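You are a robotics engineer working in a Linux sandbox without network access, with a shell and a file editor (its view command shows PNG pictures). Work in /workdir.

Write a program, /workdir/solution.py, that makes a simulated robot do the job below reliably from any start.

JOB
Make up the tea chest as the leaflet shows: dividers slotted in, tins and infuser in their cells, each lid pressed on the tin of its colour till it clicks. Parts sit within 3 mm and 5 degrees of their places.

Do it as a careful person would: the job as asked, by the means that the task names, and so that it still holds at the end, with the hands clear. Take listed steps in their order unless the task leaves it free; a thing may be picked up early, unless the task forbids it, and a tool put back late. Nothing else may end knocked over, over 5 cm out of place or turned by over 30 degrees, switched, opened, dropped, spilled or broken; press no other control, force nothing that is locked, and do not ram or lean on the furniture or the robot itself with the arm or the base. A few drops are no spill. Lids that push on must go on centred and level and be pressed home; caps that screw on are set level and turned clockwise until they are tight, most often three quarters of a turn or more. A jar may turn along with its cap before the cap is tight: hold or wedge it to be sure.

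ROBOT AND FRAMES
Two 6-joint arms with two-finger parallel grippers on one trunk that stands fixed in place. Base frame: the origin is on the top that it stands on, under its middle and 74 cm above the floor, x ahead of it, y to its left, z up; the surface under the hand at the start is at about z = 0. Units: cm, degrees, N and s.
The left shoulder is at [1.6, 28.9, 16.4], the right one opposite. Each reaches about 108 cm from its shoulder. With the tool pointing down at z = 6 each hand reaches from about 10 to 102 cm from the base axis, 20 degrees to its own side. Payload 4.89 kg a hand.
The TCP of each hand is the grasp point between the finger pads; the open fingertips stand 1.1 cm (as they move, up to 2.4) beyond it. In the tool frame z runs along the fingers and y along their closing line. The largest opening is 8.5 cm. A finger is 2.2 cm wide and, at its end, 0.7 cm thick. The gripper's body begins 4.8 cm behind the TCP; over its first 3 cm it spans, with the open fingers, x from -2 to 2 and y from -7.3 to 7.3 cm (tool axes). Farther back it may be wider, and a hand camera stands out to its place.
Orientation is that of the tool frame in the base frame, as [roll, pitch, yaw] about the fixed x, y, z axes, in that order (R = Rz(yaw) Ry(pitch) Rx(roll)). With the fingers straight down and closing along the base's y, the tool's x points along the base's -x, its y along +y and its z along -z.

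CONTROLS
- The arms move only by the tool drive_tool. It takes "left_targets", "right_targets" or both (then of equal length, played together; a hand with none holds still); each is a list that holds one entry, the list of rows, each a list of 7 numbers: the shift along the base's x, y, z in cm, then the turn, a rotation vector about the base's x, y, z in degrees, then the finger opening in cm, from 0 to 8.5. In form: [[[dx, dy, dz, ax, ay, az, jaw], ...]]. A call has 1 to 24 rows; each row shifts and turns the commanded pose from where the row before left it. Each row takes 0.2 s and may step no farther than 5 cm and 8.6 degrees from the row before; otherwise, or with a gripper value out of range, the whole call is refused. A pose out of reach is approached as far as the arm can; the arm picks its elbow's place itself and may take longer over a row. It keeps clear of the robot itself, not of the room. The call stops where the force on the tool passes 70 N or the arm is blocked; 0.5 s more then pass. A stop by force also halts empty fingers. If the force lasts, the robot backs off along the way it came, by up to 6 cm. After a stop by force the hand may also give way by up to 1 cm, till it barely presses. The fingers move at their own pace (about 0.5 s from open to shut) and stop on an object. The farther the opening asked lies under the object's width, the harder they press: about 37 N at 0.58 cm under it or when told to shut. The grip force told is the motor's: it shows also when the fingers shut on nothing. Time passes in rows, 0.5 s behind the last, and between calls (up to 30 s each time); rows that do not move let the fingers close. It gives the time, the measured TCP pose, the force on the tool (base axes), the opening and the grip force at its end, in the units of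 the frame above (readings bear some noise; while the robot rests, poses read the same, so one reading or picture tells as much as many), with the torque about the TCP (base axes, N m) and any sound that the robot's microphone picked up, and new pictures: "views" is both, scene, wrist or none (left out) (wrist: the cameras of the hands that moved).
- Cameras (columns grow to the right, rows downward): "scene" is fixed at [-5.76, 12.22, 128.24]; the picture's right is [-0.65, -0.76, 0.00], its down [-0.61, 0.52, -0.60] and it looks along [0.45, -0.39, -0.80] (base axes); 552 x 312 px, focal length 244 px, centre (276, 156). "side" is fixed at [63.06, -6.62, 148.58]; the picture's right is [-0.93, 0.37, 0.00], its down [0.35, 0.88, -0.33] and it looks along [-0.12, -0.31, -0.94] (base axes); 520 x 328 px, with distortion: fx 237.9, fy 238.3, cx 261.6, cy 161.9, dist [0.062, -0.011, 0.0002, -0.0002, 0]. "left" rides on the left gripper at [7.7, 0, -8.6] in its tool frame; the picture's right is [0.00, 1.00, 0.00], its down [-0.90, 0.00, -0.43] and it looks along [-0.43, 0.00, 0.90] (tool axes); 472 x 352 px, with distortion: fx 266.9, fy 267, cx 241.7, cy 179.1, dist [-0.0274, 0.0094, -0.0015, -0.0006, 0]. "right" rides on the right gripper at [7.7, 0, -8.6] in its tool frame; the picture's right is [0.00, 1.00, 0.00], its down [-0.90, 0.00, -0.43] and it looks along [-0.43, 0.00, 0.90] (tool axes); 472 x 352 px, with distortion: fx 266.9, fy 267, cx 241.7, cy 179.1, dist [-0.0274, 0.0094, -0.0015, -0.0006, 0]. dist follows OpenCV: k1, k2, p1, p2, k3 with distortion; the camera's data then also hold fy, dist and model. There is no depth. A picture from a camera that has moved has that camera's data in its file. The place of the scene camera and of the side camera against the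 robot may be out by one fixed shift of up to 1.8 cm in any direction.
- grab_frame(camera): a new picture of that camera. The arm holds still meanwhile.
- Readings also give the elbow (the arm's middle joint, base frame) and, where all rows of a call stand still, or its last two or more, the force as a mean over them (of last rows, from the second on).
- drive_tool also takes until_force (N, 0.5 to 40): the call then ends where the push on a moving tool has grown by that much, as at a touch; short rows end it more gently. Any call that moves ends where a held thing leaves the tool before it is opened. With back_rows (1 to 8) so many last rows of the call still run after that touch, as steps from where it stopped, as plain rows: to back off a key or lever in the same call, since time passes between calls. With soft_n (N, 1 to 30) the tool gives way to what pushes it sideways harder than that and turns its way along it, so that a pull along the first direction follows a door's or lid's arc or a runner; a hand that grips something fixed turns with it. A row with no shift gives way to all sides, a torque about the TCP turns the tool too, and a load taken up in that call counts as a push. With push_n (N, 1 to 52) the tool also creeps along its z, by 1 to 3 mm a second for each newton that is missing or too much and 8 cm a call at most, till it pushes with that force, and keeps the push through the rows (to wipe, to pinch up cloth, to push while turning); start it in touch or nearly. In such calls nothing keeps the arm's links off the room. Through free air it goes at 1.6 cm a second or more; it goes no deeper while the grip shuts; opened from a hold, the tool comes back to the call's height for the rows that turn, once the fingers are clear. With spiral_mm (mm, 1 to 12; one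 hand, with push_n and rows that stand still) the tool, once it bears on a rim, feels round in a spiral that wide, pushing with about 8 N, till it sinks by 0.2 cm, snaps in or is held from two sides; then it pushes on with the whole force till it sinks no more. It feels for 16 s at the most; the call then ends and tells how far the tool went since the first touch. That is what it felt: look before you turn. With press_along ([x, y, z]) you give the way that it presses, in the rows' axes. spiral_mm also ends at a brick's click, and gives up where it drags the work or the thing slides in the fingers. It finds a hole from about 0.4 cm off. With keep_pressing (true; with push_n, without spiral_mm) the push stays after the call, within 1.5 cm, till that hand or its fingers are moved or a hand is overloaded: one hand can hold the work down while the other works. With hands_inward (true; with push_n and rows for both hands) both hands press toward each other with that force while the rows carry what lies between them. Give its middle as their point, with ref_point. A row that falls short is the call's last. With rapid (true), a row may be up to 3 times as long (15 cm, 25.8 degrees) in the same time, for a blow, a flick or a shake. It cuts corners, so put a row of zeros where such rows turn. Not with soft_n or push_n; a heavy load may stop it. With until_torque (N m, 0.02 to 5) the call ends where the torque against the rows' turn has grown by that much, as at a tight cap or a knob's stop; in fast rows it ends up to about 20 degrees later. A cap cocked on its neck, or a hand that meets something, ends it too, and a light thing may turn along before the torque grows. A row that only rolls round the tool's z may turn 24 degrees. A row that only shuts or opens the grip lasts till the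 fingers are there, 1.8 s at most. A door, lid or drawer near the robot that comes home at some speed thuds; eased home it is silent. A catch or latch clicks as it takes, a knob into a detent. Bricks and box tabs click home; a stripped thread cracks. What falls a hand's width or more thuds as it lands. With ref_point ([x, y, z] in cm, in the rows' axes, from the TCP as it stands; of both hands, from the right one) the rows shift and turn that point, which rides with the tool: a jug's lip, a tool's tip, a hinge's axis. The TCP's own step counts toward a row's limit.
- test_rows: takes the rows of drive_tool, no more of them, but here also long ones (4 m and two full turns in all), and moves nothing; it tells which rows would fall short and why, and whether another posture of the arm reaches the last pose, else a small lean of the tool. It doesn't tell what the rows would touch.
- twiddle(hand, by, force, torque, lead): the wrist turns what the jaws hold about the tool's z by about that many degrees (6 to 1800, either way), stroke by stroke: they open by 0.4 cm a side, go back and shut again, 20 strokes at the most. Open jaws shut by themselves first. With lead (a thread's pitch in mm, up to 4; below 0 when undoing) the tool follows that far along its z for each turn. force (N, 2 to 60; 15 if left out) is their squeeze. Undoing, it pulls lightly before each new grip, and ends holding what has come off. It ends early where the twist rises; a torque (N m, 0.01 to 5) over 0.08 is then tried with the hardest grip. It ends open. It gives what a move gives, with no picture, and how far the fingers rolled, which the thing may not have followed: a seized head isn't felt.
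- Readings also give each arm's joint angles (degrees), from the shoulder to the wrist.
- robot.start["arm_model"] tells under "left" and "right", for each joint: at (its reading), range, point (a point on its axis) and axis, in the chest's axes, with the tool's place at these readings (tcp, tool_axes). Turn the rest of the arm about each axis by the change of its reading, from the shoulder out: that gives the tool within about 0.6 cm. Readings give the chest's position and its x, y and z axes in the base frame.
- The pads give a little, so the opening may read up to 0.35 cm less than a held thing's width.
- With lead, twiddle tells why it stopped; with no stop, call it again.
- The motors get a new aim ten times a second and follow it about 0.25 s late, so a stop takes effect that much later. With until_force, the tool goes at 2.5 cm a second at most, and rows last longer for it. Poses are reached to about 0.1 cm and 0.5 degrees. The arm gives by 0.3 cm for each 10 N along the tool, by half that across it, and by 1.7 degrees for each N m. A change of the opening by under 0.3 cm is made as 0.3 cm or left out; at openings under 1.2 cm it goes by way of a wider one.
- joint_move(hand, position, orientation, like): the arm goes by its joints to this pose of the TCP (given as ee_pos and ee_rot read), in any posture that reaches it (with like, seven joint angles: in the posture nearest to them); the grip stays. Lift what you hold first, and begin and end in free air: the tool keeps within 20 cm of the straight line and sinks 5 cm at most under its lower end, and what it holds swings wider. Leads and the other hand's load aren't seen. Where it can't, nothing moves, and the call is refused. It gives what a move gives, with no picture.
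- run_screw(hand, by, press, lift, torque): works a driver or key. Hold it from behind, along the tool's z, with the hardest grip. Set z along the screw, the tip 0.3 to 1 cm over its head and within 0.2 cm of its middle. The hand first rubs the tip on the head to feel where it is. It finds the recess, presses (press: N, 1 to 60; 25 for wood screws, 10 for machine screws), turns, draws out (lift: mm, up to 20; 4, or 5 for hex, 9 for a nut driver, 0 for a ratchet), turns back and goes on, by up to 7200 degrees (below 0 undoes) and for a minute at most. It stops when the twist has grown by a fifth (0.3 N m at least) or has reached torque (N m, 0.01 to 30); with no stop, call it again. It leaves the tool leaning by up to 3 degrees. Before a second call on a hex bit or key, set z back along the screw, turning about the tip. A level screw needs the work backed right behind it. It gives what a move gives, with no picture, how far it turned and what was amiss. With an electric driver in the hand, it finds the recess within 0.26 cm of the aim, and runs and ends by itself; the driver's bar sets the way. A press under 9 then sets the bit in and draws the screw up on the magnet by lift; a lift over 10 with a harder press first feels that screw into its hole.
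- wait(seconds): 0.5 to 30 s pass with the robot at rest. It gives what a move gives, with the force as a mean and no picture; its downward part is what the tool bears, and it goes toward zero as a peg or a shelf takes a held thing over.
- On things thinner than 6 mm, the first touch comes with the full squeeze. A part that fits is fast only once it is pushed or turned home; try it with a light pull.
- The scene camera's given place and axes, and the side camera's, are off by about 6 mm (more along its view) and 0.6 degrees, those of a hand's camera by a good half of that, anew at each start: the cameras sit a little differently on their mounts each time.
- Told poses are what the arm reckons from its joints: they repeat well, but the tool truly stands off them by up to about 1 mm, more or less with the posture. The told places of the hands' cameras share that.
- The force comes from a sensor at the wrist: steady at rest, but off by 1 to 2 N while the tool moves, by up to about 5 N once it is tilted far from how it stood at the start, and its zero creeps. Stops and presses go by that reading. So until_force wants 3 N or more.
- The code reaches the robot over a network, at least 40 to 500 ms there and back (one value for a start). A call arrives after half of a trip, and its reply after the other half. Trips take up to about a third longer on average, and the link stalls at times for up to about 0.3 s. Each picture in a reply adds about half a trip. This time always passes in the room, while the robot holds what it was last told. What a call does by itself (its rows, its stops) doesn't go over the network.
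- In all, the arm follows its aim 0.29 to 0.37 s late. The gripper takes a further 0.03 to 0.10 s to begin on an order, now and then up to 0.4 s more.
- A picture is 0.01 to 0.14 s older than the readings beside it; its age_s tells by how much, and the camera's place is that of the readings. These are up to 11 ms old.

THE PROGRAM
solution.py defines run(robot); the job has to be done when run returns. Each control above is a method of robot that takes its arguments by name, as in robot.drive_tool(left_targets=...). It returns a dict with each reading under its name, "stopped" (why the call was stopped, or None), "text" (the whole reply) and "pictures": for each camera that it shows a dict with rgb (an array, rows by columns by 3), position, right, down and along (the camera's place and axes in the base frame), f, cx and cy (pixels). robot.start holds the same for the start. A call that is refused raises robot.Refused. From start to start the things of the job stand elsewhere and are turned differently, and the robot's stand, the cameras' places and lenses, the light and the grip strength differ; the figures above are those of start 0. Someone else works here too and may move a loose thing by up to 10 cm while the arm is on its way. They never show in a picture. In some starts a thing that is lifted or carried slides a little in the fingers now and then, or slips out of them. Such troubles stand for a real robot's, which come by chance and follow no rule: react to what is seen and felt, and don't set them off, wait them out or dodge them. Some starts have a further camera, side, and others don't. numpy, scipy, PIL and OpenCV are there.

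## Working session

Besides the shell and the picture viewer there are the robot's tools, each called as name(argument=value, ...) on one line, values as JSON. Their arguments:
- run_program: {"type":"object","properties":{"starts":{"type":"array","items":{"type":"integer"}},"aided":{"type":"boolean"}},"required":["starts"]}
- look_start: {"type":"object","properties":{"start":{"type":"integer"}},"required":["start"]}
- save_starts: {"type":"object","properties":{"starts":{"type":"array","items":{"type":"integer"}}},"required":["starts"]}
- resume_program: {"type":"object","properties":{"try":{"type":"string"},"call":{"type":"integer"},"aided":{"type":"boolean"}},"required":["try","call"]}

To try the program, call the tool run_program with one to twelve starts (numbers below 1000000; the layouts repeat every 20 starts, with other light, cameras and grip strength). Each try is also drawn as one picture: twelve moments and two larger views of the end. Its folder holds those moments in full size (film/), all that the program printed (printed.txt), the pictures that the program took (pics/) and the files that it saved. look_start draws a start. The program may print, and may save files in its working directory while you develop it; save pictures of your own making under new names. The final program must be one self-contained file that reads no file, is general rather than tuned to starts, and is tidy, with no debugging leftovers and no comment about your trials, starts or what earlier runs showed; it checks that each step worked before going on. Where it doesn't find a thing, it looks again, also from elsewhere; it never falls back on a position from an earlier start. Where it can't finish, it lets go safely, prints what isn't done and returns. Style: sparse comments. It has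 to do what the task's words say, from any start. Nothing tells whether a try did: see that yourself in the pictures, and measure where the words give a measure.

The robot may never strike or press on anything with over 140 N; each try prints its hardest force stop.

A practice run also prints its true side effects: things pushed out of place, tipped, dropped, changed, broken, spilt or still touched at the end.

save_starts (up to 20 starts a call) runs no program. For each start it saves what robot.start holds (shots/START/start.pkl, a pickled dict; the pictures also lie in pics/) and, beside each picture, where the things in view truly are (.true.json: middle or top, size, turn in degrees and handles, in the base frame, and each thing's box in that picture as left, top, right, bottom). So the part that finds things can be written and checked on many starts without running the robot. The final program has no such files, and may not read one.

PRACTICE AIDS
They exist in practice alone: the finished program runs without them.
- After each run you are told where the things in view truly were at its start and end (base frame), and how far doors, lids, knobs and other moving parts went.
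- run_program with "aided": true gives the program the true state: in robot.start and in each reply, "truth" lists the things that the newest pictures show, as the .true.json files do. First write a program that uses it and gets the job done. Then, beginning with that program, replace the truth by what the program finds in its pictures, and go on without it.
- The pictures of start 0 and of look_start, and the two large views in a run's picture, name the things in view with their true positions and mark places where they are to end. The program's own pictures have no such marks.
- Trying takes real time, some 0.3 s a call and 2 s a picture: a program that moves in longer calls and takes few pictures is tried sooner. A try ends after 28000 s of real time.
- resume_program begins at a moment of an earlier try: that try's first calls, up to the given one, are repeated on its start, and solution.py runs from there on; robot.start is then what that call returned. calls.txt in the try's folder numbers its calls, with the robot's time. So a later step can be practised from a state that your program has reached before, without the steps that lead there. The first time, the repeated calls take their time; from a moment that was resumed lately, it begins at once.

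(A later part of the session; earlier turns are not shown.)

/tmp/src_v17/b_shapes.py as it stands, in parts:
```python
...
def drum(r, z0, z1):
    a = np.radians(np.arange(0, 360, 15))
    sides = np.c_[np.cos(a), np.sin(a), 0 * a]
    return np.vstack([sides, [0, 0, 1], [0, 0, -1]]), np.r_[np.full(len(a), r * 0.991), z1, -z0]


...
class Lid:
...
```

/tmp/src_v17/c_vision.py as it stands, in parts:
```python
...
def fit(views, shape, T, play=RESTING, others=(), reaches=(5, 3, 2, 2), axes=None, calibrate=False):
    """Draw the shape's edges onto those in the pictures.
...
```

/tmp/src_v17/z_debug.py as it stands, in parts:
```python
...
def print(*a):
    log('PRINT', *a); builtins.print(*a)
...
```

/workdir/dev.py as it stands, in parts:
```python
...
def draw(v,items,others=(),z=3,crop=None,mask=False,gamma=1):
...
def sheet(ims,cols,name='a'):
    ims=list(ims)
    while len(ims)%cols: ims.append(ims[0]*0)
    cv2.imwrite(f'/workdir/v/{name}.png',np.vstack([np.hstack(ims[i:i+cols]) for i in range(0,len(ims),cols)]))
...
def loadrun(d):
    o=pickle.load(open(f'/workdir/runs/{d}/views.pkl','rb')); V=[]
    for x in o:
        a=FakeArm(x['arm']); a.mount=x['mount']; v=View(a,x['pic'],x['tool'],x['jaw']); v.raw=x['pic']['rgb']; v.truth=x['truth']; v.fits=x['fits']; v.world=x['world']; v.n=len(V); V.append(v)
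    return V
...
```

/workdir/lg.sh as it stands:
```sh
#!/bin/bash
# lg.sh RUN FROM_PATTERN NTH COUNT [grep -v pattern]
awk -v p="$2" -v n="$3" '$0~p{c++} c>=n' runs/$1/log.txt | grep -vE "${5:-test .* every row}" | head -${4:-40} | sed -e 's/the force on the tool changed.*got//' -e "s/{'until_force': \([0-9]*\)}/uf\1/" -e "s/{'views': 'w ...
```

View /workdir/v/a.png

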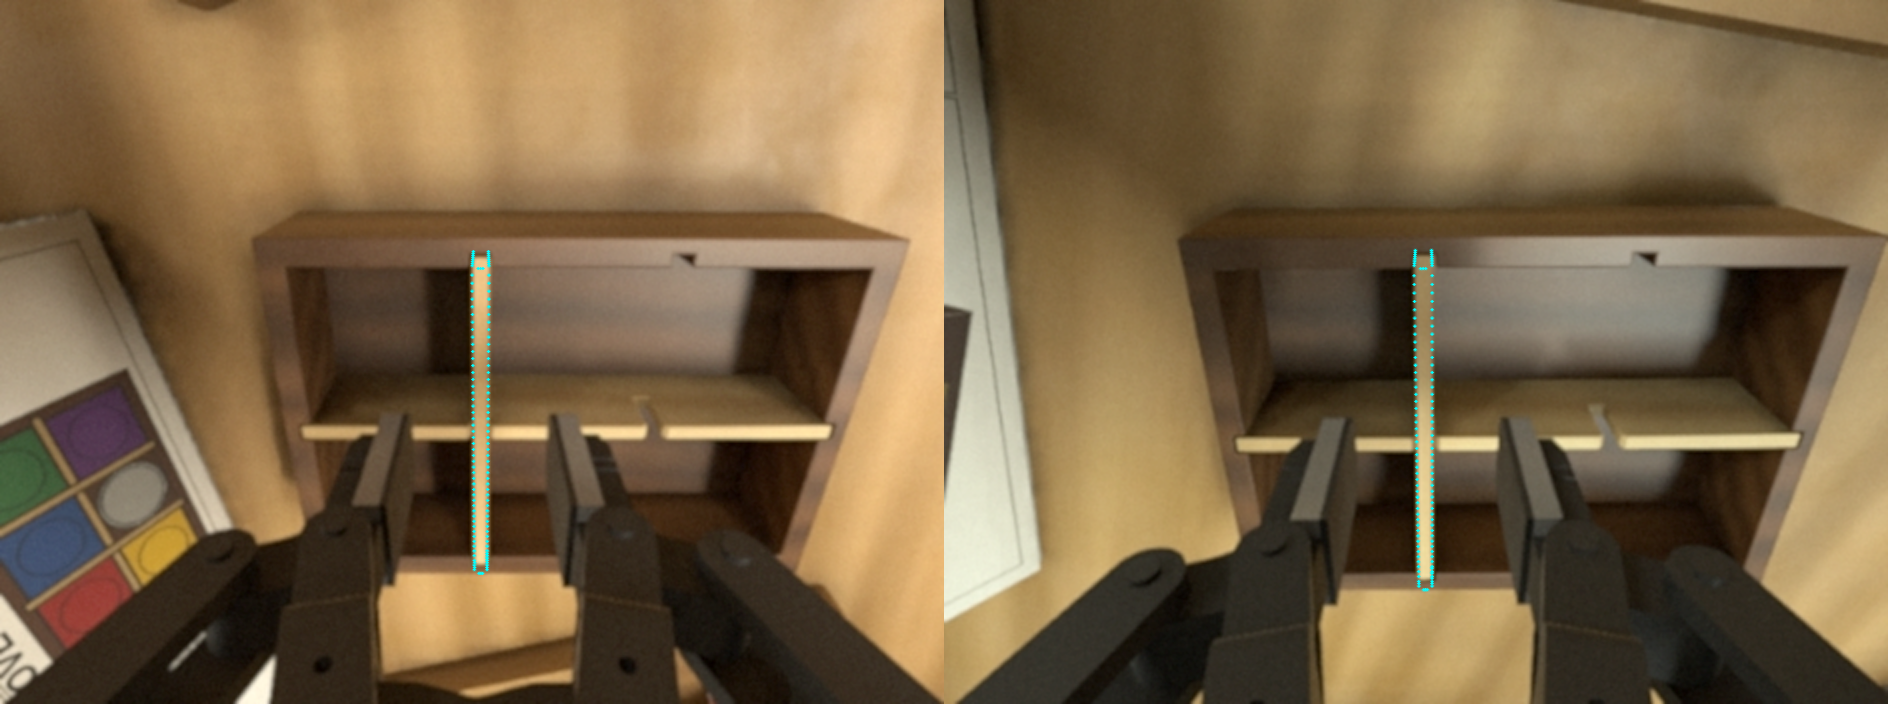

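```bash
cd /workdir && cat > t13.py <<'E'
from dev import *
data=[]; ims=[]
for d in ('017_start3','017_start6','017_start7','017_start8','017_start10'):
    V=loadrun(d)
    for v in V[18:]:
        f=[f for f in v.fits if f[0]=='Lid']
        if not f or len(v.fits)>6: continue
        held=[(n,p) for n,p,c in v.world if c in('left','right')]
        if held: kind='held' if held[0][1][2,3]>5 else 'gripped'; T=held[0][1]
        elif f[0][2][2,3]>5: kind='placed'; T=f[0][2]
        elif v.jaw<7.5: kind='pre'; T=f[0][3]
        else: continue
        data.append((kind,v,T))
        if d=='017_start7' and len(ims)<8: ims.append(draw(v,[(Lid(),T)],z=4,crop=58,gamma=.8))
sheet(ims,4)
for R,r,brim in ((2.05,.06,1.42),(2.05,.15,1.42),(2.05,.2,1.5),(2.03,.12,1.42),(2.05,.25,1.42)):
    L=Lid(); L.half=np.array([R,R,.75]); L.corner=r; L.brim=brim; L.solids=[drum(R-.04-.3*r,.03+.3*r,brim-.03-.3*r)]
    o={}
    for kind,v,T in data:
        U,sh,_=fit([v],L,T,(.3,.3,.5,0,0,0),(),(3,2,2)); o.setdefault(kind,[]).append((U[2,3]-T[2,3],sh))
    print(R,r,brim,{k:(np.mean(a,0).round(2).tolist(),np.std(a,0)[0].round(2).item()) for k,a in o.items()})
E
python t13.py
```

```text
2.05 0.06 1.42 {'pre': ([-0.23, 0.84], 0.06), 'gripped': ([-0.13, 0.77], 0.04), 'held': ([-0.12, 0.82], 0.03), 'placed': ([-0.23, 0.76], 0.09)}
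2.05 0.15 1.42 {'pre': ([-0.11, 0.78], 0.08), 'gripped': ([0.02, 0.67], 0.07), 'held': ([0.03, 0.71], 0.06), 'placed': ([-0.19, 0.71], 0.07)}
2.05 0.2 1.5 {'pre': ([-0.13, 0.77], 0.08), 'gripped': ([-0.03, 0.67], 0.07), 'held': ([-0.02, 0.71], 0.06), 'placed': ([-0.24, 0.71], 0.07)}
2.03 0.12 1.42 {'pre': ([-0.01, 0.81], 0.05), 'gripped': ([0.05, 0.69], 0.06), 'held': ([0.07, 0.73], 0.05), 'placed': ([-0.06, 0.73], 0.07)}
2.05 0.25 1.42 {'pre': ([-0.02, 0.73], 0.14), 'gripped': ([0.15, 0.66], 0.13), 'held': ([0.19, 0.71], 0.09), 'placed': ([-0.14, 0.69], 0.06)}
```

View /workdir/v/a.png

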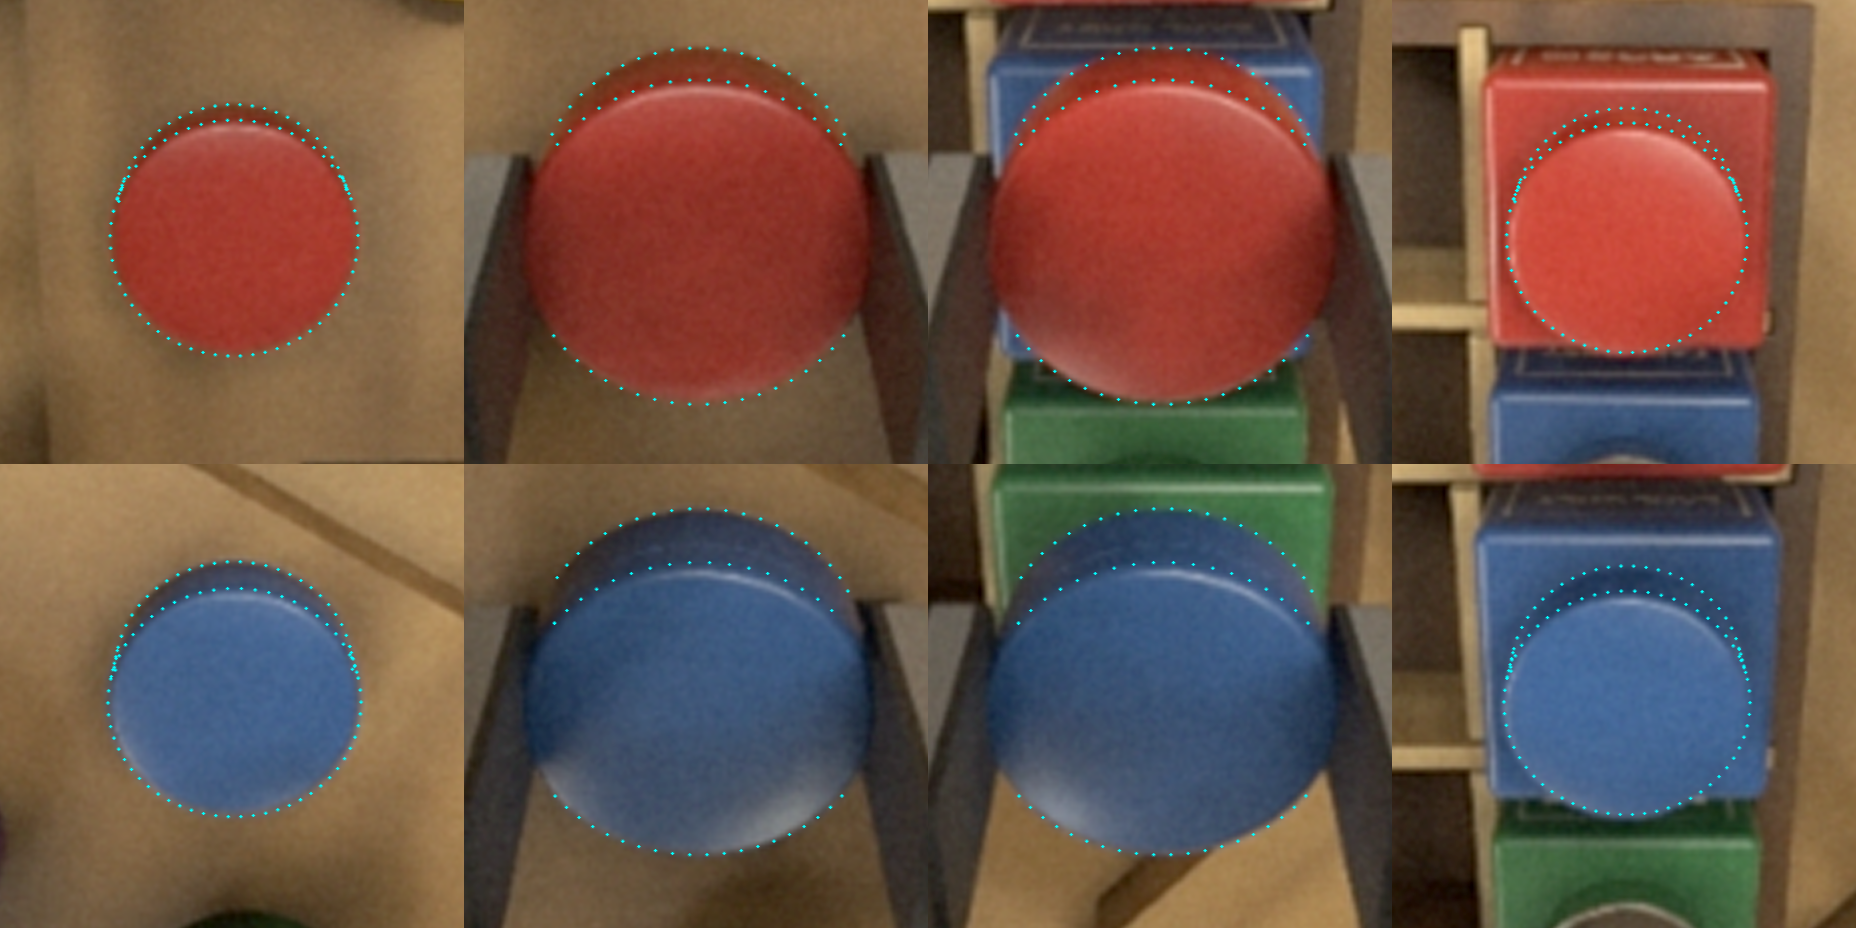

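```bash
cd /workdir && ./lg.sh 017_start6 '^PICK blue lid' 1 200 "test .* every|fit Lid" | grep -nE "view|APPAR|fit Tin|settled|uf4|uf7|PRINT|PICK|TILT" | cut -d: -f2- | head -56; ./lg.sh 017_start6 '^PICK red tin' 1 22
```

```text
PICK blue lid
 view 51
 view 52 ([-0.01, -0.03, 0.05]), 'tilt', 0, [2.0, 3.5])
 APPARENT blue lid held [ 0.01 -0.01 0.14 0.75]
 view 53 ([ 0.04, -0.02, -0.03]), 'tilt', 0, [10.6, 12.1])
 fit Tin [53] [ 30.31 -0.76 0.78 -47.03 0. 0. ] d [0.03 0.08 0. 0. 0. 0.63] share 0.79 seen 118
 fit Tin [53] [ 30.31 -0.76 0.78 -47.07 0. 0. ] d [0.03 0.08 0. 0. 0. 0.59] share 0.79 seen 118
 APPARENT blue lid held [ 0.02 -0.01 0.15 0.8 ]
 settled in 1 miss [[-0.019, 0.024, -0.011], [-0.005, 0.015, -0.009]] [ 0.18 0.26 -0.23]
 #254 t526 r 5 [ 0. 0. -1.] uf4 -> [30.33 -0.74 10.81 73.2 0. -0.3 ] w 4.07 g 30.4 F [-0.1, 0.1, 1.1] STOP 4 (right hand): 
PRINT blue lid: it did not go in
PICK blue lid
 view 54
 view 55 ([-0.05, 0.03, 0.05]), 'tilt', 0, [2.0, 3.5])
 APPARENT blue lid held [ 0.04 -0.01 0.15 0.75]
 view 56 ([-0.02, -0.01, 0.01]), 'tilt', 0, [10.5, 12.0])
 fit Tin [56] [ 30.33 -0.76 0.79 -47.55 0. 0. ] d [ 0.02 -0. 0. 0. 0. -0.51] share 0.80 seen 118
 fit Tin [56] [ 30.33 -0.76 0.79 -47.59 0. 0. ] d [ 0.02 -0. 0. 0. 0. -0.56] share 0.81 seen 118
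 APPARENT blue lid held [0.05 0. 0.16 0.81]
 settled in 1 miss [[-0.002, 0.006, -0.032], [0.004, 0.002, -0.036]] [-0.15 -0.16 -0.09]
 #276 t568 r 5 [ 0. 0. -1.] uf4 -> [30.37 -0.73 10.75 72.5 0. 0.2 ] w 4.07 g 30.0 F [-0.2, 0.2, 0.7] STOP 4 (right hand): 
PRINT blue lid: it did not go in
PICK blue lid
 view 57
 view 58 ([ 0.01, -0.02, 0.05]), 'tilt', 0, [2.0, 3.5])
 APPARENT blue lid held [ 0.03 -0.01 0.12 0.76]
 view 59 ([-0.01, -0.02, 0.02]), 'tilt', 0, [10.6, 12.2])
 fit Tin [59] [ 30.33 -0.77 0.79 -47.59 0. 0. ] d [ 0. -0.01 0.01 0. 0. 0.01] share 0.80 seen 128
 fit Tin [59] [ 30.33 -0.77 0.79 -47.6 0. 0. ] d [ 0. -0.01 0.01 0. 0. -0.01] share 0.80 seen 128
 APPARENT blue lid held [0.04 0. 0.13 0.82]
 settled in 1 miss [[-0.004, -0.031, -0.006], [-0.005, -0.03, -0.022]] [-0.38 -0.2 0.01]
 #298 t608 r 5 [ 0. 0. -1.] uf4 -> [30.4 -0.66 10.84 72.4 -0.2 0.3 ] w 4.07 g 30.3 F [-0.2, -0.3, 0.3] STOP 5 (right hand): 
 TILTED {'name': 'blue tin lid', 'centre': [30.4, -0.7, 8.9], 'size': [4.1, 4.1, 1.5], 'yaw': -33.0, 'tilt': 6, 'foot_top_z': [7.9, 9.9]}
PRINT blue lid: it did not go in
 TILTED {'name': 'blue tin lid', 'centre': [30.3, -0.7, 15.0], 'size': [4.1, 4.1, 1.5], 'yaw': -33.0, 'tilt': 6, 'foot_top_z': [14.0, 16.0]}
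 TILTED {'name': 'blue tin lid', 'centre': [24.9, -24.1, 11.3], 'size': [4.1, 4.1, 1.5], 'yaw': -91.0, 'tilt': 6, 'foot_top_z': [10.3, 12.4]}
 TILTED {'name': 'blue tin lid', 'centre': [25.0, -24.1, 7.3], 'size': [4.1, 4.1, 1.5], 'yaw': -91.0, 'tilt': 6, 'foot_top_z': [6.2, 8.3]}
PICK blue lid
 view 60
 view 61 ([ 0.03, -0.03, 0.06]), 'tilt', 0, [2.0, 3.5])
 APPARENT blue lid held [ 0.01 -0.02 0.16 0.76]
 view 62 ([ 0.02, -0.01, -0.01]), 'tilt', 0, [10.5, 12.1])
 fit Tin [62] [ 30.35 -0.77 0.79 -47.54 0. 0. ] d [0.02 0. 0. 0. 0. 0.05] share 0.80 seen 118
 fit Tin [62] [ 30.35 -0.77 0.79 -47.57 0. 0. ] d [ 0.02 -0. 0. 0. 0. 0.02] share 0.80 seen 118
 APPARENT blue lid held [ 0.02 -0.01 0.17 0.8 ]
 settled in 1 miss [[0.012, 0.006, -0.042], [0.015, 0.004, -0.035]] [ 0.1 -0.03 -0.04]
 #320 t650 r 5 [ 0. 0. -1.] uf4 -> [30.35 -0.83 10.24 72.5 0. 0. ] w 4.07 g 30.5 F [0.2, 0.3, 1.0] 
 #321 t651 r 4 [ 0. 0. -0.72] uf7 -> [30.33 -0.82 10.1 72.5 0. 0. ] w 4.07 g 30.7 F [0.6, 0.4, 1.9] STOP 4 (right hand): 
 view 63
 APPARENT blue lid CHECK [0.02 0.01 0.25 0.87]
PICK green lid
 view 64
 view 65 ([0.02, 0.03, 0.05]), 'tilt', 0, [2.0, 3.5])
 APPARENT green lid held [-0.01 0. 0.19 0.75]
 view 66 ([-0.08, 0.02, -0.02]), 'tilt', 0, [10.6, 12.1])
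 fit Tin [66] [ 26.14 3.74 0.79 -47.12 0. 0. ] d [-0.03 0.06 0.01 0. 0. 0.54] share 0.88 seen 117
PICK red tin
 #126 t270 r 23 [ 7.3 -51.99 14.9 ] -> [ 35.96 -50.01 26.06 0.1 0. -0.1 ] w 3.5 g 0.1 F [-0.6, 0.8, 0.7] 
 #128 t274 l 15 [ -9.55 -27.21 -12.04] -> [26.27 22.74 14.08 7.4 0. 0. ] w 7.83 g 0.2 F [0.5, 0.6, 0.7] 
 #129 t275 l 2 [0. 0. 0.] pic -> [26.27 22.75 14.08 7.3 0. -0. ] w 7.83 g 0.1 F [0.2, 0.7, 0.7] 
 view 28
 fit Tin [28] [26.41 22.79 2. 6.59 0. 0. ] d [ 0.01 0.07 0. 0. 0. -0.87] share 0.90 seen 125
 fit Tin [28] [26.41 22.79 2. 6.6 0. 0. ] d [ 0.01 0.06 0. 0. 0. -0.86] share 0.90 seen 125
 #130 t277 l 5 [ 0.1 0.06 -0.54] -> [26.4 22.78 13.5 6.8 0. -0. ] w 6.73 g 0.0 F [-0.1, 0.4, 0.6] 
 #131 t279 l 10 [ 0.01 0.01 -4.98] uf6 -> [26.46 22.78 10.33 6.8 0. 0.1 ] w 6.76 g 0.5 F [0.2, -0.2, 1.8] STOP 8 (left hand): 
PRINT red tin: the fingers met something
RECOVER red tin
 #132 t280 l 3 [0. 0. 0.] -> [26.46 22.78 10.32 6.8 0. 0.1 ] w 7.37 g 0.1 F [-0.5, -0.1, 0.9] 
 #133 t282 l 6 [0. 0. 6.] -> [26.36 22.79 16.28 6.8 0. 0.1 ] w 7.37 g 0.1 F [0.4, 0.4, 0.2] 
 #135 t285 l 11 [ 6.55 7.21 16.64] -> [32.95 29.98 32.97 -0.3 25.1 -0.5 ] w 8.51 g 0.1 F [0.1, -0.5, 1.1] 
 #136 t286 l 2 [0. 0. 0.] pic -> [32.94 29.98 32.96 -0.3 25.1 -0.5 ] w 8.51 g 0.1 F [-0.2, -0.3, 0.9] 
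 view 29
 #138 t289 l 11 [ 4.99 -17.99 -0.02] -> [37.93 11.96 32.9 -0.3 25.2 -0.3 ] w 8.51 g 0.0 F [-0.6, -0.7, 1.2] 
 #139 t290 l 2 [0. 0. 0.] pic -> [37.94 11.97 32.91 -0.3 25.1 -0.3 ] w 8.51 g 0.1 F [-0.7, -0.4, 1.1] 
 view 30
 #141 t293 l 11 [ -4.99 -17.97 0.03] -> [33. -5.97 32.92 -0.3 25.1 -0.1 ] w 8.51 g 0.0 F [0.0, -0.1, 1.4] 
 #142 t294 l 2 [0. 0. 0.] pic -> [33. -5.96 32.93 -0.3 25.1 -0.2 ] w 8.51 g 0.1 F [0.0, -0.3, 1.4] 
 view 31
```

```bash
cd /workdir && ls && wc -l src/*.py && cat src/a_motion.py src/b_shapes.py
```

```text
__pycache__
build.sh
collect.py
dev.py
dev0.py
explore1.py
lg.sh
mounts.pkl
pics
runs
shots
show.py
show_layouts.py
solution.py
src
start0
t1.py
t10.py
t11.py
t12.py
t13.py
t2.py
t3.py
t4.py
t5.py
t6.py
t7.py
t8.py
t9.py
v
   69 src/a_motion.py
  162 src/b_shapes.py
  151 src/c_vision.py
   95 src/d_detect.py
  122 src/e_arm.py
  460 src/f_job.py
   86 src/z_debug.py
 1145 total
import itertools
import math

import cv2
import numpy as np
from scipy import fft
from scipy.spatial.transform import Rotation

DOWN = np.diag([-1.0, 1.0, -1.0, 1.0])
WRIST = (0, 0, -24)


def pose(x=0.0, y=0.0, z=0.0, yaw=0.0, pitch=0.0, roll=0.0):
    T = np.eye(4)
    T[:3, :3] = Rotation.from_euler('xyz', [roll, pitch, yaw], degrees=True).as_matrix()
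    T[:3, 3] = x, y, z
    return T


def unpose(T):
    roll, pitch, yaw = Rotation.from_matrix(T[:3, :3]).as_euler('xyz', degrees=True)
    return np.array([*T[:3, 3], yaw, pitch, roll])


def inv(T):
    return np.linalg.inv(T)


def apply(T, points):
    return np.asarray(points, float) @ T[:3, :3].T + T[:3, 3]


def twist(v):
    T = np.eye(4)
    T[:3, :3] = Rotation.from_rotvec(v[3:], degrees=True).as_matrix()
    T[:3, 3] = v[:3]
    return T


def gap(A, B):
    """Shift and turn, in the base axes, that take pose A to pose B."""
    turn = Rotation.from_matrix(B[:3, :3] @ A[:3, :3].T).as_rotvec(degrees=True)
    return np.r_[B[:3, 3] - A[:3, 3], turn]


def moved(T, step):
    out = twist(np.r_[0, 0, 0, step[3:]]) @ T if len(step) == 6 else T.copy()
    out[:3, 3] = T[:3, 3] + step[:3]
    return out


def raised(T, dz):
    return moved(T, (0, 0, dz))


def at_height(T, z):
    return raised(T, z - T[2, 3])


def wrap(angle, period=360.0):
    return (angle + period / 2) % period - period / 2


def norm(v):
    return np.linalg.norm(v, axis=-1)


def unit(v):
    return v / np.maximum(norm(v), 1e-9)[..., None]


# Shapes: each has its origin in the middle of its underside, z up.

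def block(x0, x1, y0, y1, z0, z1):
    return np.vstack([np.eye(3), -np.eye(3)]), np.array([x1, y1, z1, -x0, -y0, -z0], float)


def drum(r, z0, z1):
    a = np.radians(np.arange(0, 360, 15))
    sides = np.c_[np.cos(a), np.sin(a), 0 * a]
    return np.vstack([sides, [0, 0, 1], [0, 0, -1]]), np.r_[np.full(len(a), r * 0.991), z1, -z0]


def crosses(solid, points, eye, grow):
    """Which lines of sight from the points to the eye pass through the solid."""
    A, b = solid
    room, rate = b + grow - points @ A.T, (eye - points) @ A.T
    t = room / np.where(np.abs(rate) < 1e-9, 1e-9, rate)
    first = np.where(rate <= -1e-9, t, 0).max(1)
    last = np.where(rate > -1e-9, t, 1).min(1)
    return first < last


def line(a, b, weight=1.0, trim=0.12, step=0.25):
    """Edge samples, one per row: point, tangent, weight."""
    a, b = np.array(a, float), np.array(b, float)
    length, t = norm(b - a), unit(b - a)
    n = max(2, int((length - 2 * trim) / step) + 1)
    s = np.linspace(trim, length - trim, n)[:, None]
    return np.c_[a + s * t, np.tile(t, (n, 1)), np.full(n, weight)]


def path(corners, z, closed=False, **kw):
    ends = list(corners) + list(corners[:1] if closed else [])
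    return np.vstack([line((*a, z), (*b, z), **kw) for a, b in zip(ends, ends[1:])])


def rectangle(hx, hy, z, **kw):
    return path([(hx, hy), (-hx, hy), (-hx, -hy), (hx, -hy)], z, True, **kw)


def ring(r, z, weight=1.0, n=60):
    a = np.linspace(0, 2 * np.pi, n, endpoint=False)
    return np.c_[r * np.cos(a), r * np.sin(a), np.full(n, z), -np.sin(a), np.cos(a), 0 * a, np.full(n, weight)]


def rounded(edges, radius, eye, middle, side=1):
    """Outline of round edges whose cores are given, on the side away from the middle."""
    P = edges[:, :3]
    out = unit(np.cross(edges[:, 3:6], P - eye))
    out *= side * np.sign(((P - middle) * out).sum(1))[:, None]
    return np.c_[P + radius * out, edges[:, 3:]]


def flanks(r, z0, z1, eye, weight=1.0):
    far = norm(eye[:2])
    if far < 1.2 * r:
        return np.zeros((0, 7))
    angles = math.atan2(eye[1], eye[0]) + np.array([-1, 1]) * math.acos(r / far)
    return np.vstack([line((r * math.cos(a), r * math.sin(a), z0), (r * math.cos(a), r * math.sin(a), z1), weight)
                      for a in angles])


QUADRANTS = ((1, 1), (-1, 1), (-1, -1), (1, -1))
PITCH, FLOOR, RIM, WALL = 6.1, 0.8, 4.8, 6.3


class Chest:
    half, period = np.array([9.8, 6.75, RIM / 2]), 180
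    inner, groove = (8.9, 5.85), (0.3, 0.4)
    face, levels = RIM, (0,)

    def __init__(self):
        (X, Y, _), (x, y) = self.half, self.inner
        self.solids = [block(-X, X, -Y, Y, 0, FLOOR), block(x, X, -Y, Y, 0, RIM), block(-X, -x, -Y, Y, 0, RIM),
                       block(-X, X, y, Y, 0, RIM), block(-X, X, -Y, -y, 0, RIM)]

    def edges(self, eye):
        (X, Y, _), (x, y), (w, d) = self.half, self.inner, self.groove
        rows = [rectangle(X, Y, RIM)]
        for sx, sy in QUADRANTS:
            c = PITCH / 2
            rows += [path([(sx * x, sy * w), (sx * x, sy * y), (sx * (c + w), sy * y)], RIM, trim=0.25),
                     line((sx * (c - w), sy * y, RIM), (0, sy * y, RIM), trim=0.2),
                     line((sx * X, sy * Y, 0.3), (sx * X, sy * Y, RIM), 0.5, trim=0.3)]
        return np.vstack(rows)


class Divider:
    period, face, levels = 180, 4, (0.8, 0, 2)
    depth, hover, aside, tolerance, push = 4, 5.5, 0, 0.025, 12

    def __init__(self, length, notches):
        self.half, self.notches = np.array([length / 2, 0.25, 2.0]), notches
        self.solids = [block(-length / 2, length / 2, -0.25, 0.25, 0, 4)]
        self.holds = [(0.9, 2.0, 19)] if notches else [(-2.3, 1.9, lean) for lean in (0, 12, 22)]

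    def edges(self, eye):
        X, Y, _ = self.half
        stops = [-X] + [c + s * 0.4 for c in self.notches for s in (-1, 1)] + [X]
        rows = [line((a, y, 4), (b, y, 4), trim=0.2) for a, b in zip(stops[::2], stops[1::2]) for y in (-Y, Y)]
        rows += [line((x, -Y, 4), (x, Y, 4), 3.0, trim=0.18, step=0.06) for x in (-X, X)]
        rows += [line((sx * X, sy * Y, 1.4), (sx * X, sy * Y, 4), 0.5, trim=0.3) for sx, sy in QUADRANTS]
        return np.vstack(rows)


class Tin:
    half, period = np.array([2.65, 2.65, 3.75]), 90
    shoulder, corner, neck, bead = 6.5, 0.25, 1.7, 0.08
    face, levels, paint = 6.3, (2, 0), rectangle(2.2, 2.2, 6.5)[:, :3]
    seat = 6.65
    depth, hover, aside, tolerance, push = 4, 9.4, 0, 0.05, 10
    holds = [(0, 4.5, 0), (-0.2, 4.65, 10), (-0.4, 4.8, 20), (-0.5, 4.9, 28)]

    def __init__(self):
        h = self.half[0] - 0.08
        self.solids = [block(-h, h, -h, h, 0.08, self.shoulder - 0.08), drum(self.neck, 0, 7.3)]

    def edges(self, eye):
        size = np.array([self.half[0], self.half[1], self.shoulder / 2])
        centre, core, box = size * [0, 0, 1], size - self.corner, []
        for a, b in itertools.combinations(np.vstack([np.eye(3), -np.eye(3)]), 2):
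            if a @ b == 0 and (a @ (eye - centre) > abs(a @ size)) != (b @ (eye - centre) > abs(b @ size)):
                middle, along = centre + (a + b) * core, np.cross(a, b) * core
                box.append(line(middle - along, middle + along, 0.4 if (a + b)[2] < 0 else 1, trim=0.3))
        box = rounded(np.vstack(box), self.corner, eye, centre)
        mouth = ring(self.neck, 7.5 - self.bead, 0.5)
        middle = np.array([0, 0, 7.5 - self.bead])
        return np.vstack([box, rounded(mouth, self.bead, eye, middle), rounded(mouth, self.bead, eye, middle, -1)])


class Lid:
    half, period = np.array([2.05, 2.05, 0.75]), None
    corner, brim = 0.06, 1.42
    face, levels, paint = 1.36, (2, 0), ring(1.5, 1.5)[:, :3]
    depth, hover, aside, tolerance, push = 0.85, 3.2, 4.5, 0.04, 7
    holds = [(0, 0.4, 0), (0, 0.5, 10), (0.1, 0.6, 18), (0.2, 0.65, 25), (0.2, 0.75, 30)]

    def __init__(self):
        self.solids = [drum(self.half[0] - 0.03, 0.03, self.brim - 0.03)]

    def edges(self, eye):
        R, r = self.half[0], self.corner
        rims = np.vstack([ring(R - r, self.brim - r), ring(R - r, r)])
        return np.vstack([rounded(rims, r, eye, np.array([0, 0, self.brim / 2])), flanks(R, r, self.brim - r, eye)])


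class Infuser:
    half, period = np.array([2.65, 2.65, 3.5]), None
    body, bead = 2.5, 0.09
    face, levels, paint = 6.9, (2, 0), ring(1.8, 6.9)[:, :3]
    depth, hover, aside, tolerance, push = 4, 9.4, 0, 0.05, 10
    holds = [(0, 5.8, 0), (0, 5.9, 10), (0, 6.0, 20), (0, 6.1, 28)]

    def __init__(self):
        self.solids = [drum(self.body, 0, 6.8)]

    def edges(self, eye):
        r = self.bead
        mouth, middle = ring(self.half[0] - r, 7 - r), np.array([0, 0, 7 - r])
        return np.vstack([rounded(mouth, r, eye, middle), ring(self.body, 0, 0.5), flanks(self.body, 0.2, 5.6, eye)])
```

```bash
cd /workdir && cat src/c_vision.py src/e_arm.py
```

```text
# Vision

MOUNT = pose(7.69, 0, -8.62, 90, 0, -25.5)


def tip_reach(jaw):
    """How far the fingertips stand beyond the TCP at this opening."""
    return float(np.interp(jaw, [0, 2, 4.1, 5.3, 7, 8.5], [2.4, 2.42, 2.23, 2.02, 1.63, 1.08]))


def finger_hulls(jaw):
    """Corner points, in the tool frame, of the convex pieces of both fingers."""
    w, tip = jaw / 2, tip_reach(jaw)
    pieces = [(1.12, [(w, tip), (w + 0.75, tip), (w + 0.75, tip - 3.9), (w, tip - 3.9)]),
              (0.8, [(w + 0.7, tip - 0.6), (w + 1.4, tip - 0.9), (w + 1.6, tip - 3.9), (w + 0.7, tip - 3.9)]),
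              (1.4, [(w + 0.1, tip - 3.9), (w + 3.0, tip - 3.9), (6.0, -5.5), (w - 0.1, -5.5)])]
    return [np.array([(sx * half, sy * y, z) for y, z in outline for sx in (-1, 1)])
            for half, outline in pieces for sy in (-1, 1)]


def lookup(image, uv):
    flat = uv.reshape(len(uv), -1, 2).astype(np.float32)
    out = cv2.remap(image, flat[..., 0], flat[..., 1], cv2.INTER_LINEAR, borderMode=cv2.BORDER_CONSTANT)
    return out.reshape(uv.shape[:-1] + image.shape[2:])


class View:
    """A hand camera's picture, with the pose and opening of the hand that took it."""

    def __init__(self, arm, picture, tool, jaw):
        self.arm, self.tool = arm, tool
        self.focal = np.array([picture['f'], picture.get('fy', picture['f'])])
        self.centre = np.array([picture['cx'], picture['cy']])
        self.dist = np.array(picture.get('dist', np.zeros(5)), float)
        self.rgb = cv2.GaussianBlur(picture['rgb'].astype(np.float32), (0, 0), 0.7)
        self.jaw = jaw
        self.mask_fingers()

    def mask_fingers(self):
        free = np.zeros(self.rgb.shape[:2], np.uint8)
        free[1:-1, 1:-1] = 1
        for hull in finger_hulls(self.jaw):
            uv = self.pixels(apply(inv(self.arm.mount), hull))
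            cv2.fillConvexPoly(free, cv2.convexHull(np.round(uv).astype(np.int32)), 0)
        self.room = cv2.distanceTransform(free, cv2.DIST_L2, 3)

    @property
    def camera(self):
        return self.tool @ self.arm.mount

    def pixels(self, points):
        xy = np.clip(points[..., :2] / np.maximum(points[..., 2:], 0.5), -2, 2)
        x, y, r = xy[..., 0], xy[..., 1], (xy ** 2).sum(-1)
        k1, k2, p1, p2, k3 = self.dist
        g = 1 + r * (k1 + r * (k2 + r * k3))
        bent = np.stack([x * g + 2 * p1 * x * y + p2 * (r + 2 * x * x), y * g + p1 * (r + 2 * y * y) + 2 * p2 * x * y], -1)
        return bent * self.focal + self.centre

    def project(self, points):
        return self.pixels(apply(inv(self.camera), points))

    def hidden(self, points, others, grow=0.15):
        out = np.zeros(len(points), bool)
        for shape, T in others:
            local, eye = apply(inv(T), points), apply(inv(T), self.camera[:3, 3])
            for solid in shape.solids:
                out |= crosses(solid, local, eye, grow)
        return out

    def edges(self, shape, T, others):
        """The shape's edge samples that this picture should show: points, pixels, normals, weights."""
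        rows = shape.edges(apply(inv(T), self.camera[:3, 3]))
        P = apply(T, rows[:, :3])
        uv = self.project(P)
        along = self.project(apply(T, rows[:, :3] + 0.01 * rows[:, 3:6])) - uv
        length = norm(along) * norm(P - self.camera[:3, 3]) / (0.01 * self.focal[0])
        keep = (lookup(self.room, uv) > 5) & (length > 0.25)
        keep &= ~self.hidden(P, [(shape, T)], -0.012) & ~self.hidden(P, others)
        normal = unit(along)[:, ::-1] * [1, -1]
        return rows[keep, :3], uv[keep], normal[keep], (rows[:, 6] * np.minimum(length, 1))[keep]

    def steps(self, uv, normal, reach):
        """Offset and strength of the likeliest brightness or colour step across each sample."""
        s = np.arange(-reach - 1.5, reach + 1.6, 0.5)
        side = np.array([-1.5, 0, 1.5])[:, None] * (normal[:, None, ::-1] * [1, -1])
        grid = uv[:, None, None] + s[:, None, None] * normal[:, None, None] + side[:, None]
        profile = lookup(self.rgb, grid).mean(2)
        slope = norm(profile[:, 2:] - profile[:, :-2]) * (lookup(self.room, grid[:, 1:-1, 1]) > 2)
        a, b, c = slope[:, :-2], slope[:, 1:-1], slope[:, 2:]
        merit = np.where((b >= a) & (b > c), np.sqrt(b), 0) * np.exp(-0.7 * (s[2:-2] / reach) ** 2)
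        i, k = np.arange(len(uv)), merit.argmax(1)
        a, b, c = a[i, k], b[i, k], c[i, k]
        offset = s[2:-2][k] + 0.25 * (c - a) / np.maximum(2 * b - a - c, 1e-6)
        strength = np.where(merit[i, k] > 0, b * b / (b * b + 25), 0)
        return np.clip(offset, -reach, reach), strength


RESTING = (3, 3, 0.02, 0, 0, 20)
MOUNT_PLAY = np.array([0.35, 0.35, 0.35, 0.4, 0.4, 0.4])


def fit(views, shape, T, play=RESTING, others=(), reaches=(5, 3, 2, 2), axes=None, calibrate=False):
    """Draw the shape's edges onto those in the pictures.

    play: how far the pose may be off, along and about the axes (the base's if none are given).
    Returns the pose, the share of its visible edges that were found, and how many are visible.
    """
    frame = np.eye(4) if axes is None else axes.copy()
    frame[:3, 3] = apply(T, (0, 0, shape.half[2]))
    local, arm = inv(frame) @ T, views[0].arm
    sigma = np.r_[play, MOUNT_PLAY * calibrate].astype(float)
    if shape.period is None and axes is None:
        sigma[5] = 0
    free = np.flatnonzero(sigma)
    x = np.r_[np.zeros(6), gap(np.eye(4), inv(MOUNT) @ arm.mount)]

    def offsets(x, found):
        placed, out = frame @ twist(x[:6]) @ local, []
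        for view, P, target, normal in found:
            camera = view.tool @ MOUNT @ twist(x[6:]) if calibrate else view.camera
            out.append(((view.pixels(apply(inv(camera) @ placed, P)) - target) * normal).sum(1))
        return np.concatenate(out)

    share = seen = 0.0
    for reach in reaches:
        found, weights, strengths = [], [], []
        for view in views:
            P, uv, normal, weight = view.edges(shape, T, others)
            if len(P):
                offset, strength = view.steps(uv, normal, reach)
                found.append((view, P, uv + offset[:, None] * normal, normal))
                weights.append(weight)
                strengths.append(strength)
        if not found:
            return T, 0.0, 0.0
        weight, strength = np.concatenate(weights), np.concatenate(strengths)
        r = offsets(x, found)
        J = np.stack([(offsets(x + 1e-3 * np.eye(12)[i], found) - r) / 1e-3 for i in free], 1)
        prior, step = sigma[free] ** -2.0, np.zeros(len(free))
        for scale in np.geomspace(reach, reach / 4, 8):
            w = weight * strength / (1 + ((r + J @ step) / scale) ** 2) ** 2
            step = np.linalg.solve(J.T @ (J * w[:, None]) + np.diag(prior), -J.T @ (w * r) - prior * x[free])
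        x[free] += step
        T = frame @ twist(x[:6]) @ local
        if calibrate:
            arm.mount = MOUNT @ twist(x[6:])
        seen = weight.sum()
        share = (weight * strength * np.exp(-0.5 * (r + J @ step) ** 2)).sum() / seen
    return T, share, seen


# Arms

class Trouble(Exception):
    pass


def hand_points(jaw):
    """Points all over the fingers, the gripper's body and its camera, in the tool frame."""
    boxes = [((-4, 4), (-4.5, 4.5), (-12, -7)), ((-2, 2), (-4, 4), (-7, -4.8)), ((5.5, 10), (-2.5, 2.5), (-11, -7.5))]
    hulls = finger_hulls(jaw) + [np.array(list(itertools.product(*box)), float) for box in boxes]
    s = np.linspace(0, 1, 6)[:, None]
    return np.vstack([a + s * (b - a) for hull in hulls for a, b in itertools.combinations(hull, 2)])


def viewpoint(point, distance, yaw=0.0, lean=25.0):
    """The tool pose whose camera looks at the point; leaning by 25 degrees, it looks straight down."""
    T = pose(0, 0, 0, yaw, lean) @ DOWN
    return moved(T, np.array(point) - apply(T @ MOUNT, (0, 0, distance)))


class Arm:
    def __init__(self, robot, name):
        self.robot, self.name = robot, name
        self.side = 1 if name == 'left' else -1
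        self.base = np.array(robot.start['arm_model'][name]['point'][0][:2])
        self.mount = MOUNT.copy()
        self.read(robot.start)
        self.aim, self.jaw, self.clicked = self.pose.copy(), 8.5, False

    def read(self, reply):
        roll, pitch, yaw = reply[self.name + '_ee_rot']
        self.pose = pose(*reply[self.name + '_ee_pos'], yaw, pitch, roll)
        self.width = reply[self.name + '_gripper_width']
        self.reply = reply

    def heading(self, point):
        """The tool's yaw at which the wrist stands in the middle of its range."""
        d = point[:2] - self.base
        return math.degrees(math.atan2(d[1], d[0]) + self.side * math.asin(min(1, 13.4 / norm(d))))

    def coords(self, T):
        c = unpose(T @ DOWN)
        middle = self.heading(apply(T, WRIST))
        c[3] = middle + wrap(c[3] - middle)
        return c

    def rows(self, *way, step=3.0, turn=6.5, eased=False):
        out = []
        for a, b in itertools.pairwise(map(self.coords, way)):
            n = math.ceil(max(norm((b - a)[:3]) / step, np.abs((b - a)[3:]).sum() / turn) - 1e-6)
            if n > 0:
                shares = np.cumsum([0, 0.3, 0.7] + [1] * (n - 1) + [0.7, 0.3] if eased else [0] + [1] * n)
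                poses = [pose(*(a + (b - a) * s)) for s in shares / shares[-1]]
                out += [[*gap(p, q).tolist(), self.jaw] for p, q in itertools.pairwise(poses)]
        return out

    def rest(self, n):
        return [[0.0] * 6 + [self.jaw]] * n

    def drive(self, rows, **options):
        """Returns why the rows were cut short, or None."""
        for i in range(0, len(rows), 24):
            self.read(self.robot.drive_tool(**{self.name + '_targets': [rows[i:i + 24]]}, **options))
            self.clicked |= any(word in str(self.reply.get('heard')) for word in ('snap', 'click'))
            for row in rows[i:i + 24]:
                self.aim = moved(self.aim, row[:6])
            error = gap(self.aim, self.pose)
            short = norm(error[:3]) > (2 if 'until_force' in options else 0.8) or norm(error[3:]) > 3
            if self.reply['stopped'] or short:
                self.aim = self.pose.copy()
                return self.reply['stopped'] or 'the arm fell short'
        return None

    def move(self, *way):
        why = self.drive(self.rows(self.aim, *way, eased=True) + self.rest(1))
        if why:
            raise Trouble(why)
        self.aim = moved(self.aim, gap(self.aim, self.pose) * [0.7, 0.7, 0.7, 0.3, 0.3, 0.3])

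    def feel(self, T, force, step=0.25):
        """Go slowly towards T; tells whether something stopped the hand."""
        return bool(self.drive(self.rows(self.aim, T, step=step), until_force=force))

    def reaches(self, *way):
        rows = self.rows(self.aim, *way, step=100, turn=60)
        try:
            return not rows or 'fall short' not in self.robot.test_rows(**{self.name + '_targets': [rows]})['text']
        except self.robot.Refused:
            return False

    def grip(self, opening):
        self.jaw = float(np.clip(opening, 0, 8.5))
        self.drive(self.rest(3))

    def holds(self, width):
        return self.jaw < width and abs(self.width - width + 0.05) < 0.3

    def snap(self):
        self.drive(self.rest(2), views='wrist')
        pictures = self.reply['pictures']
        if self.name not in pictures:
            pictures = self.robot.grab_frame(camera=self.name)['pictures']
        return View(self, pictures[self.name], self.pose, self.width)

    def settle(self, T, points, tolerance):
        """Come down to T until these points, given in the tool frame, stand over their places.

        The joints stick on small steps, so each try backs off and comes in anew from the same side.
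        """
        goal, aim = apply(T, points), T
        for i in range(9):
            above = raised(aim, 0.6)
            back = moved(above, (0, 0.28 * self.side, 0.3, 0, 0, 1.2))
            why = self.drive(self.rows(self.aim, back, above, step=1.5) + self.rows(above, aim, step=0.2) + self.rest(1))
            if why:
                raise Trouble(why)
            miss = goal - apply(self.pose, points)
            if norm(miss[:, :2]).max() < tolerance * (1 + 0.15 * i):
                break
            aim = moved(aim, 0.75 * np.r_[miss.mean(0), 0, 0, gap(self.pose, T)[5]])
```

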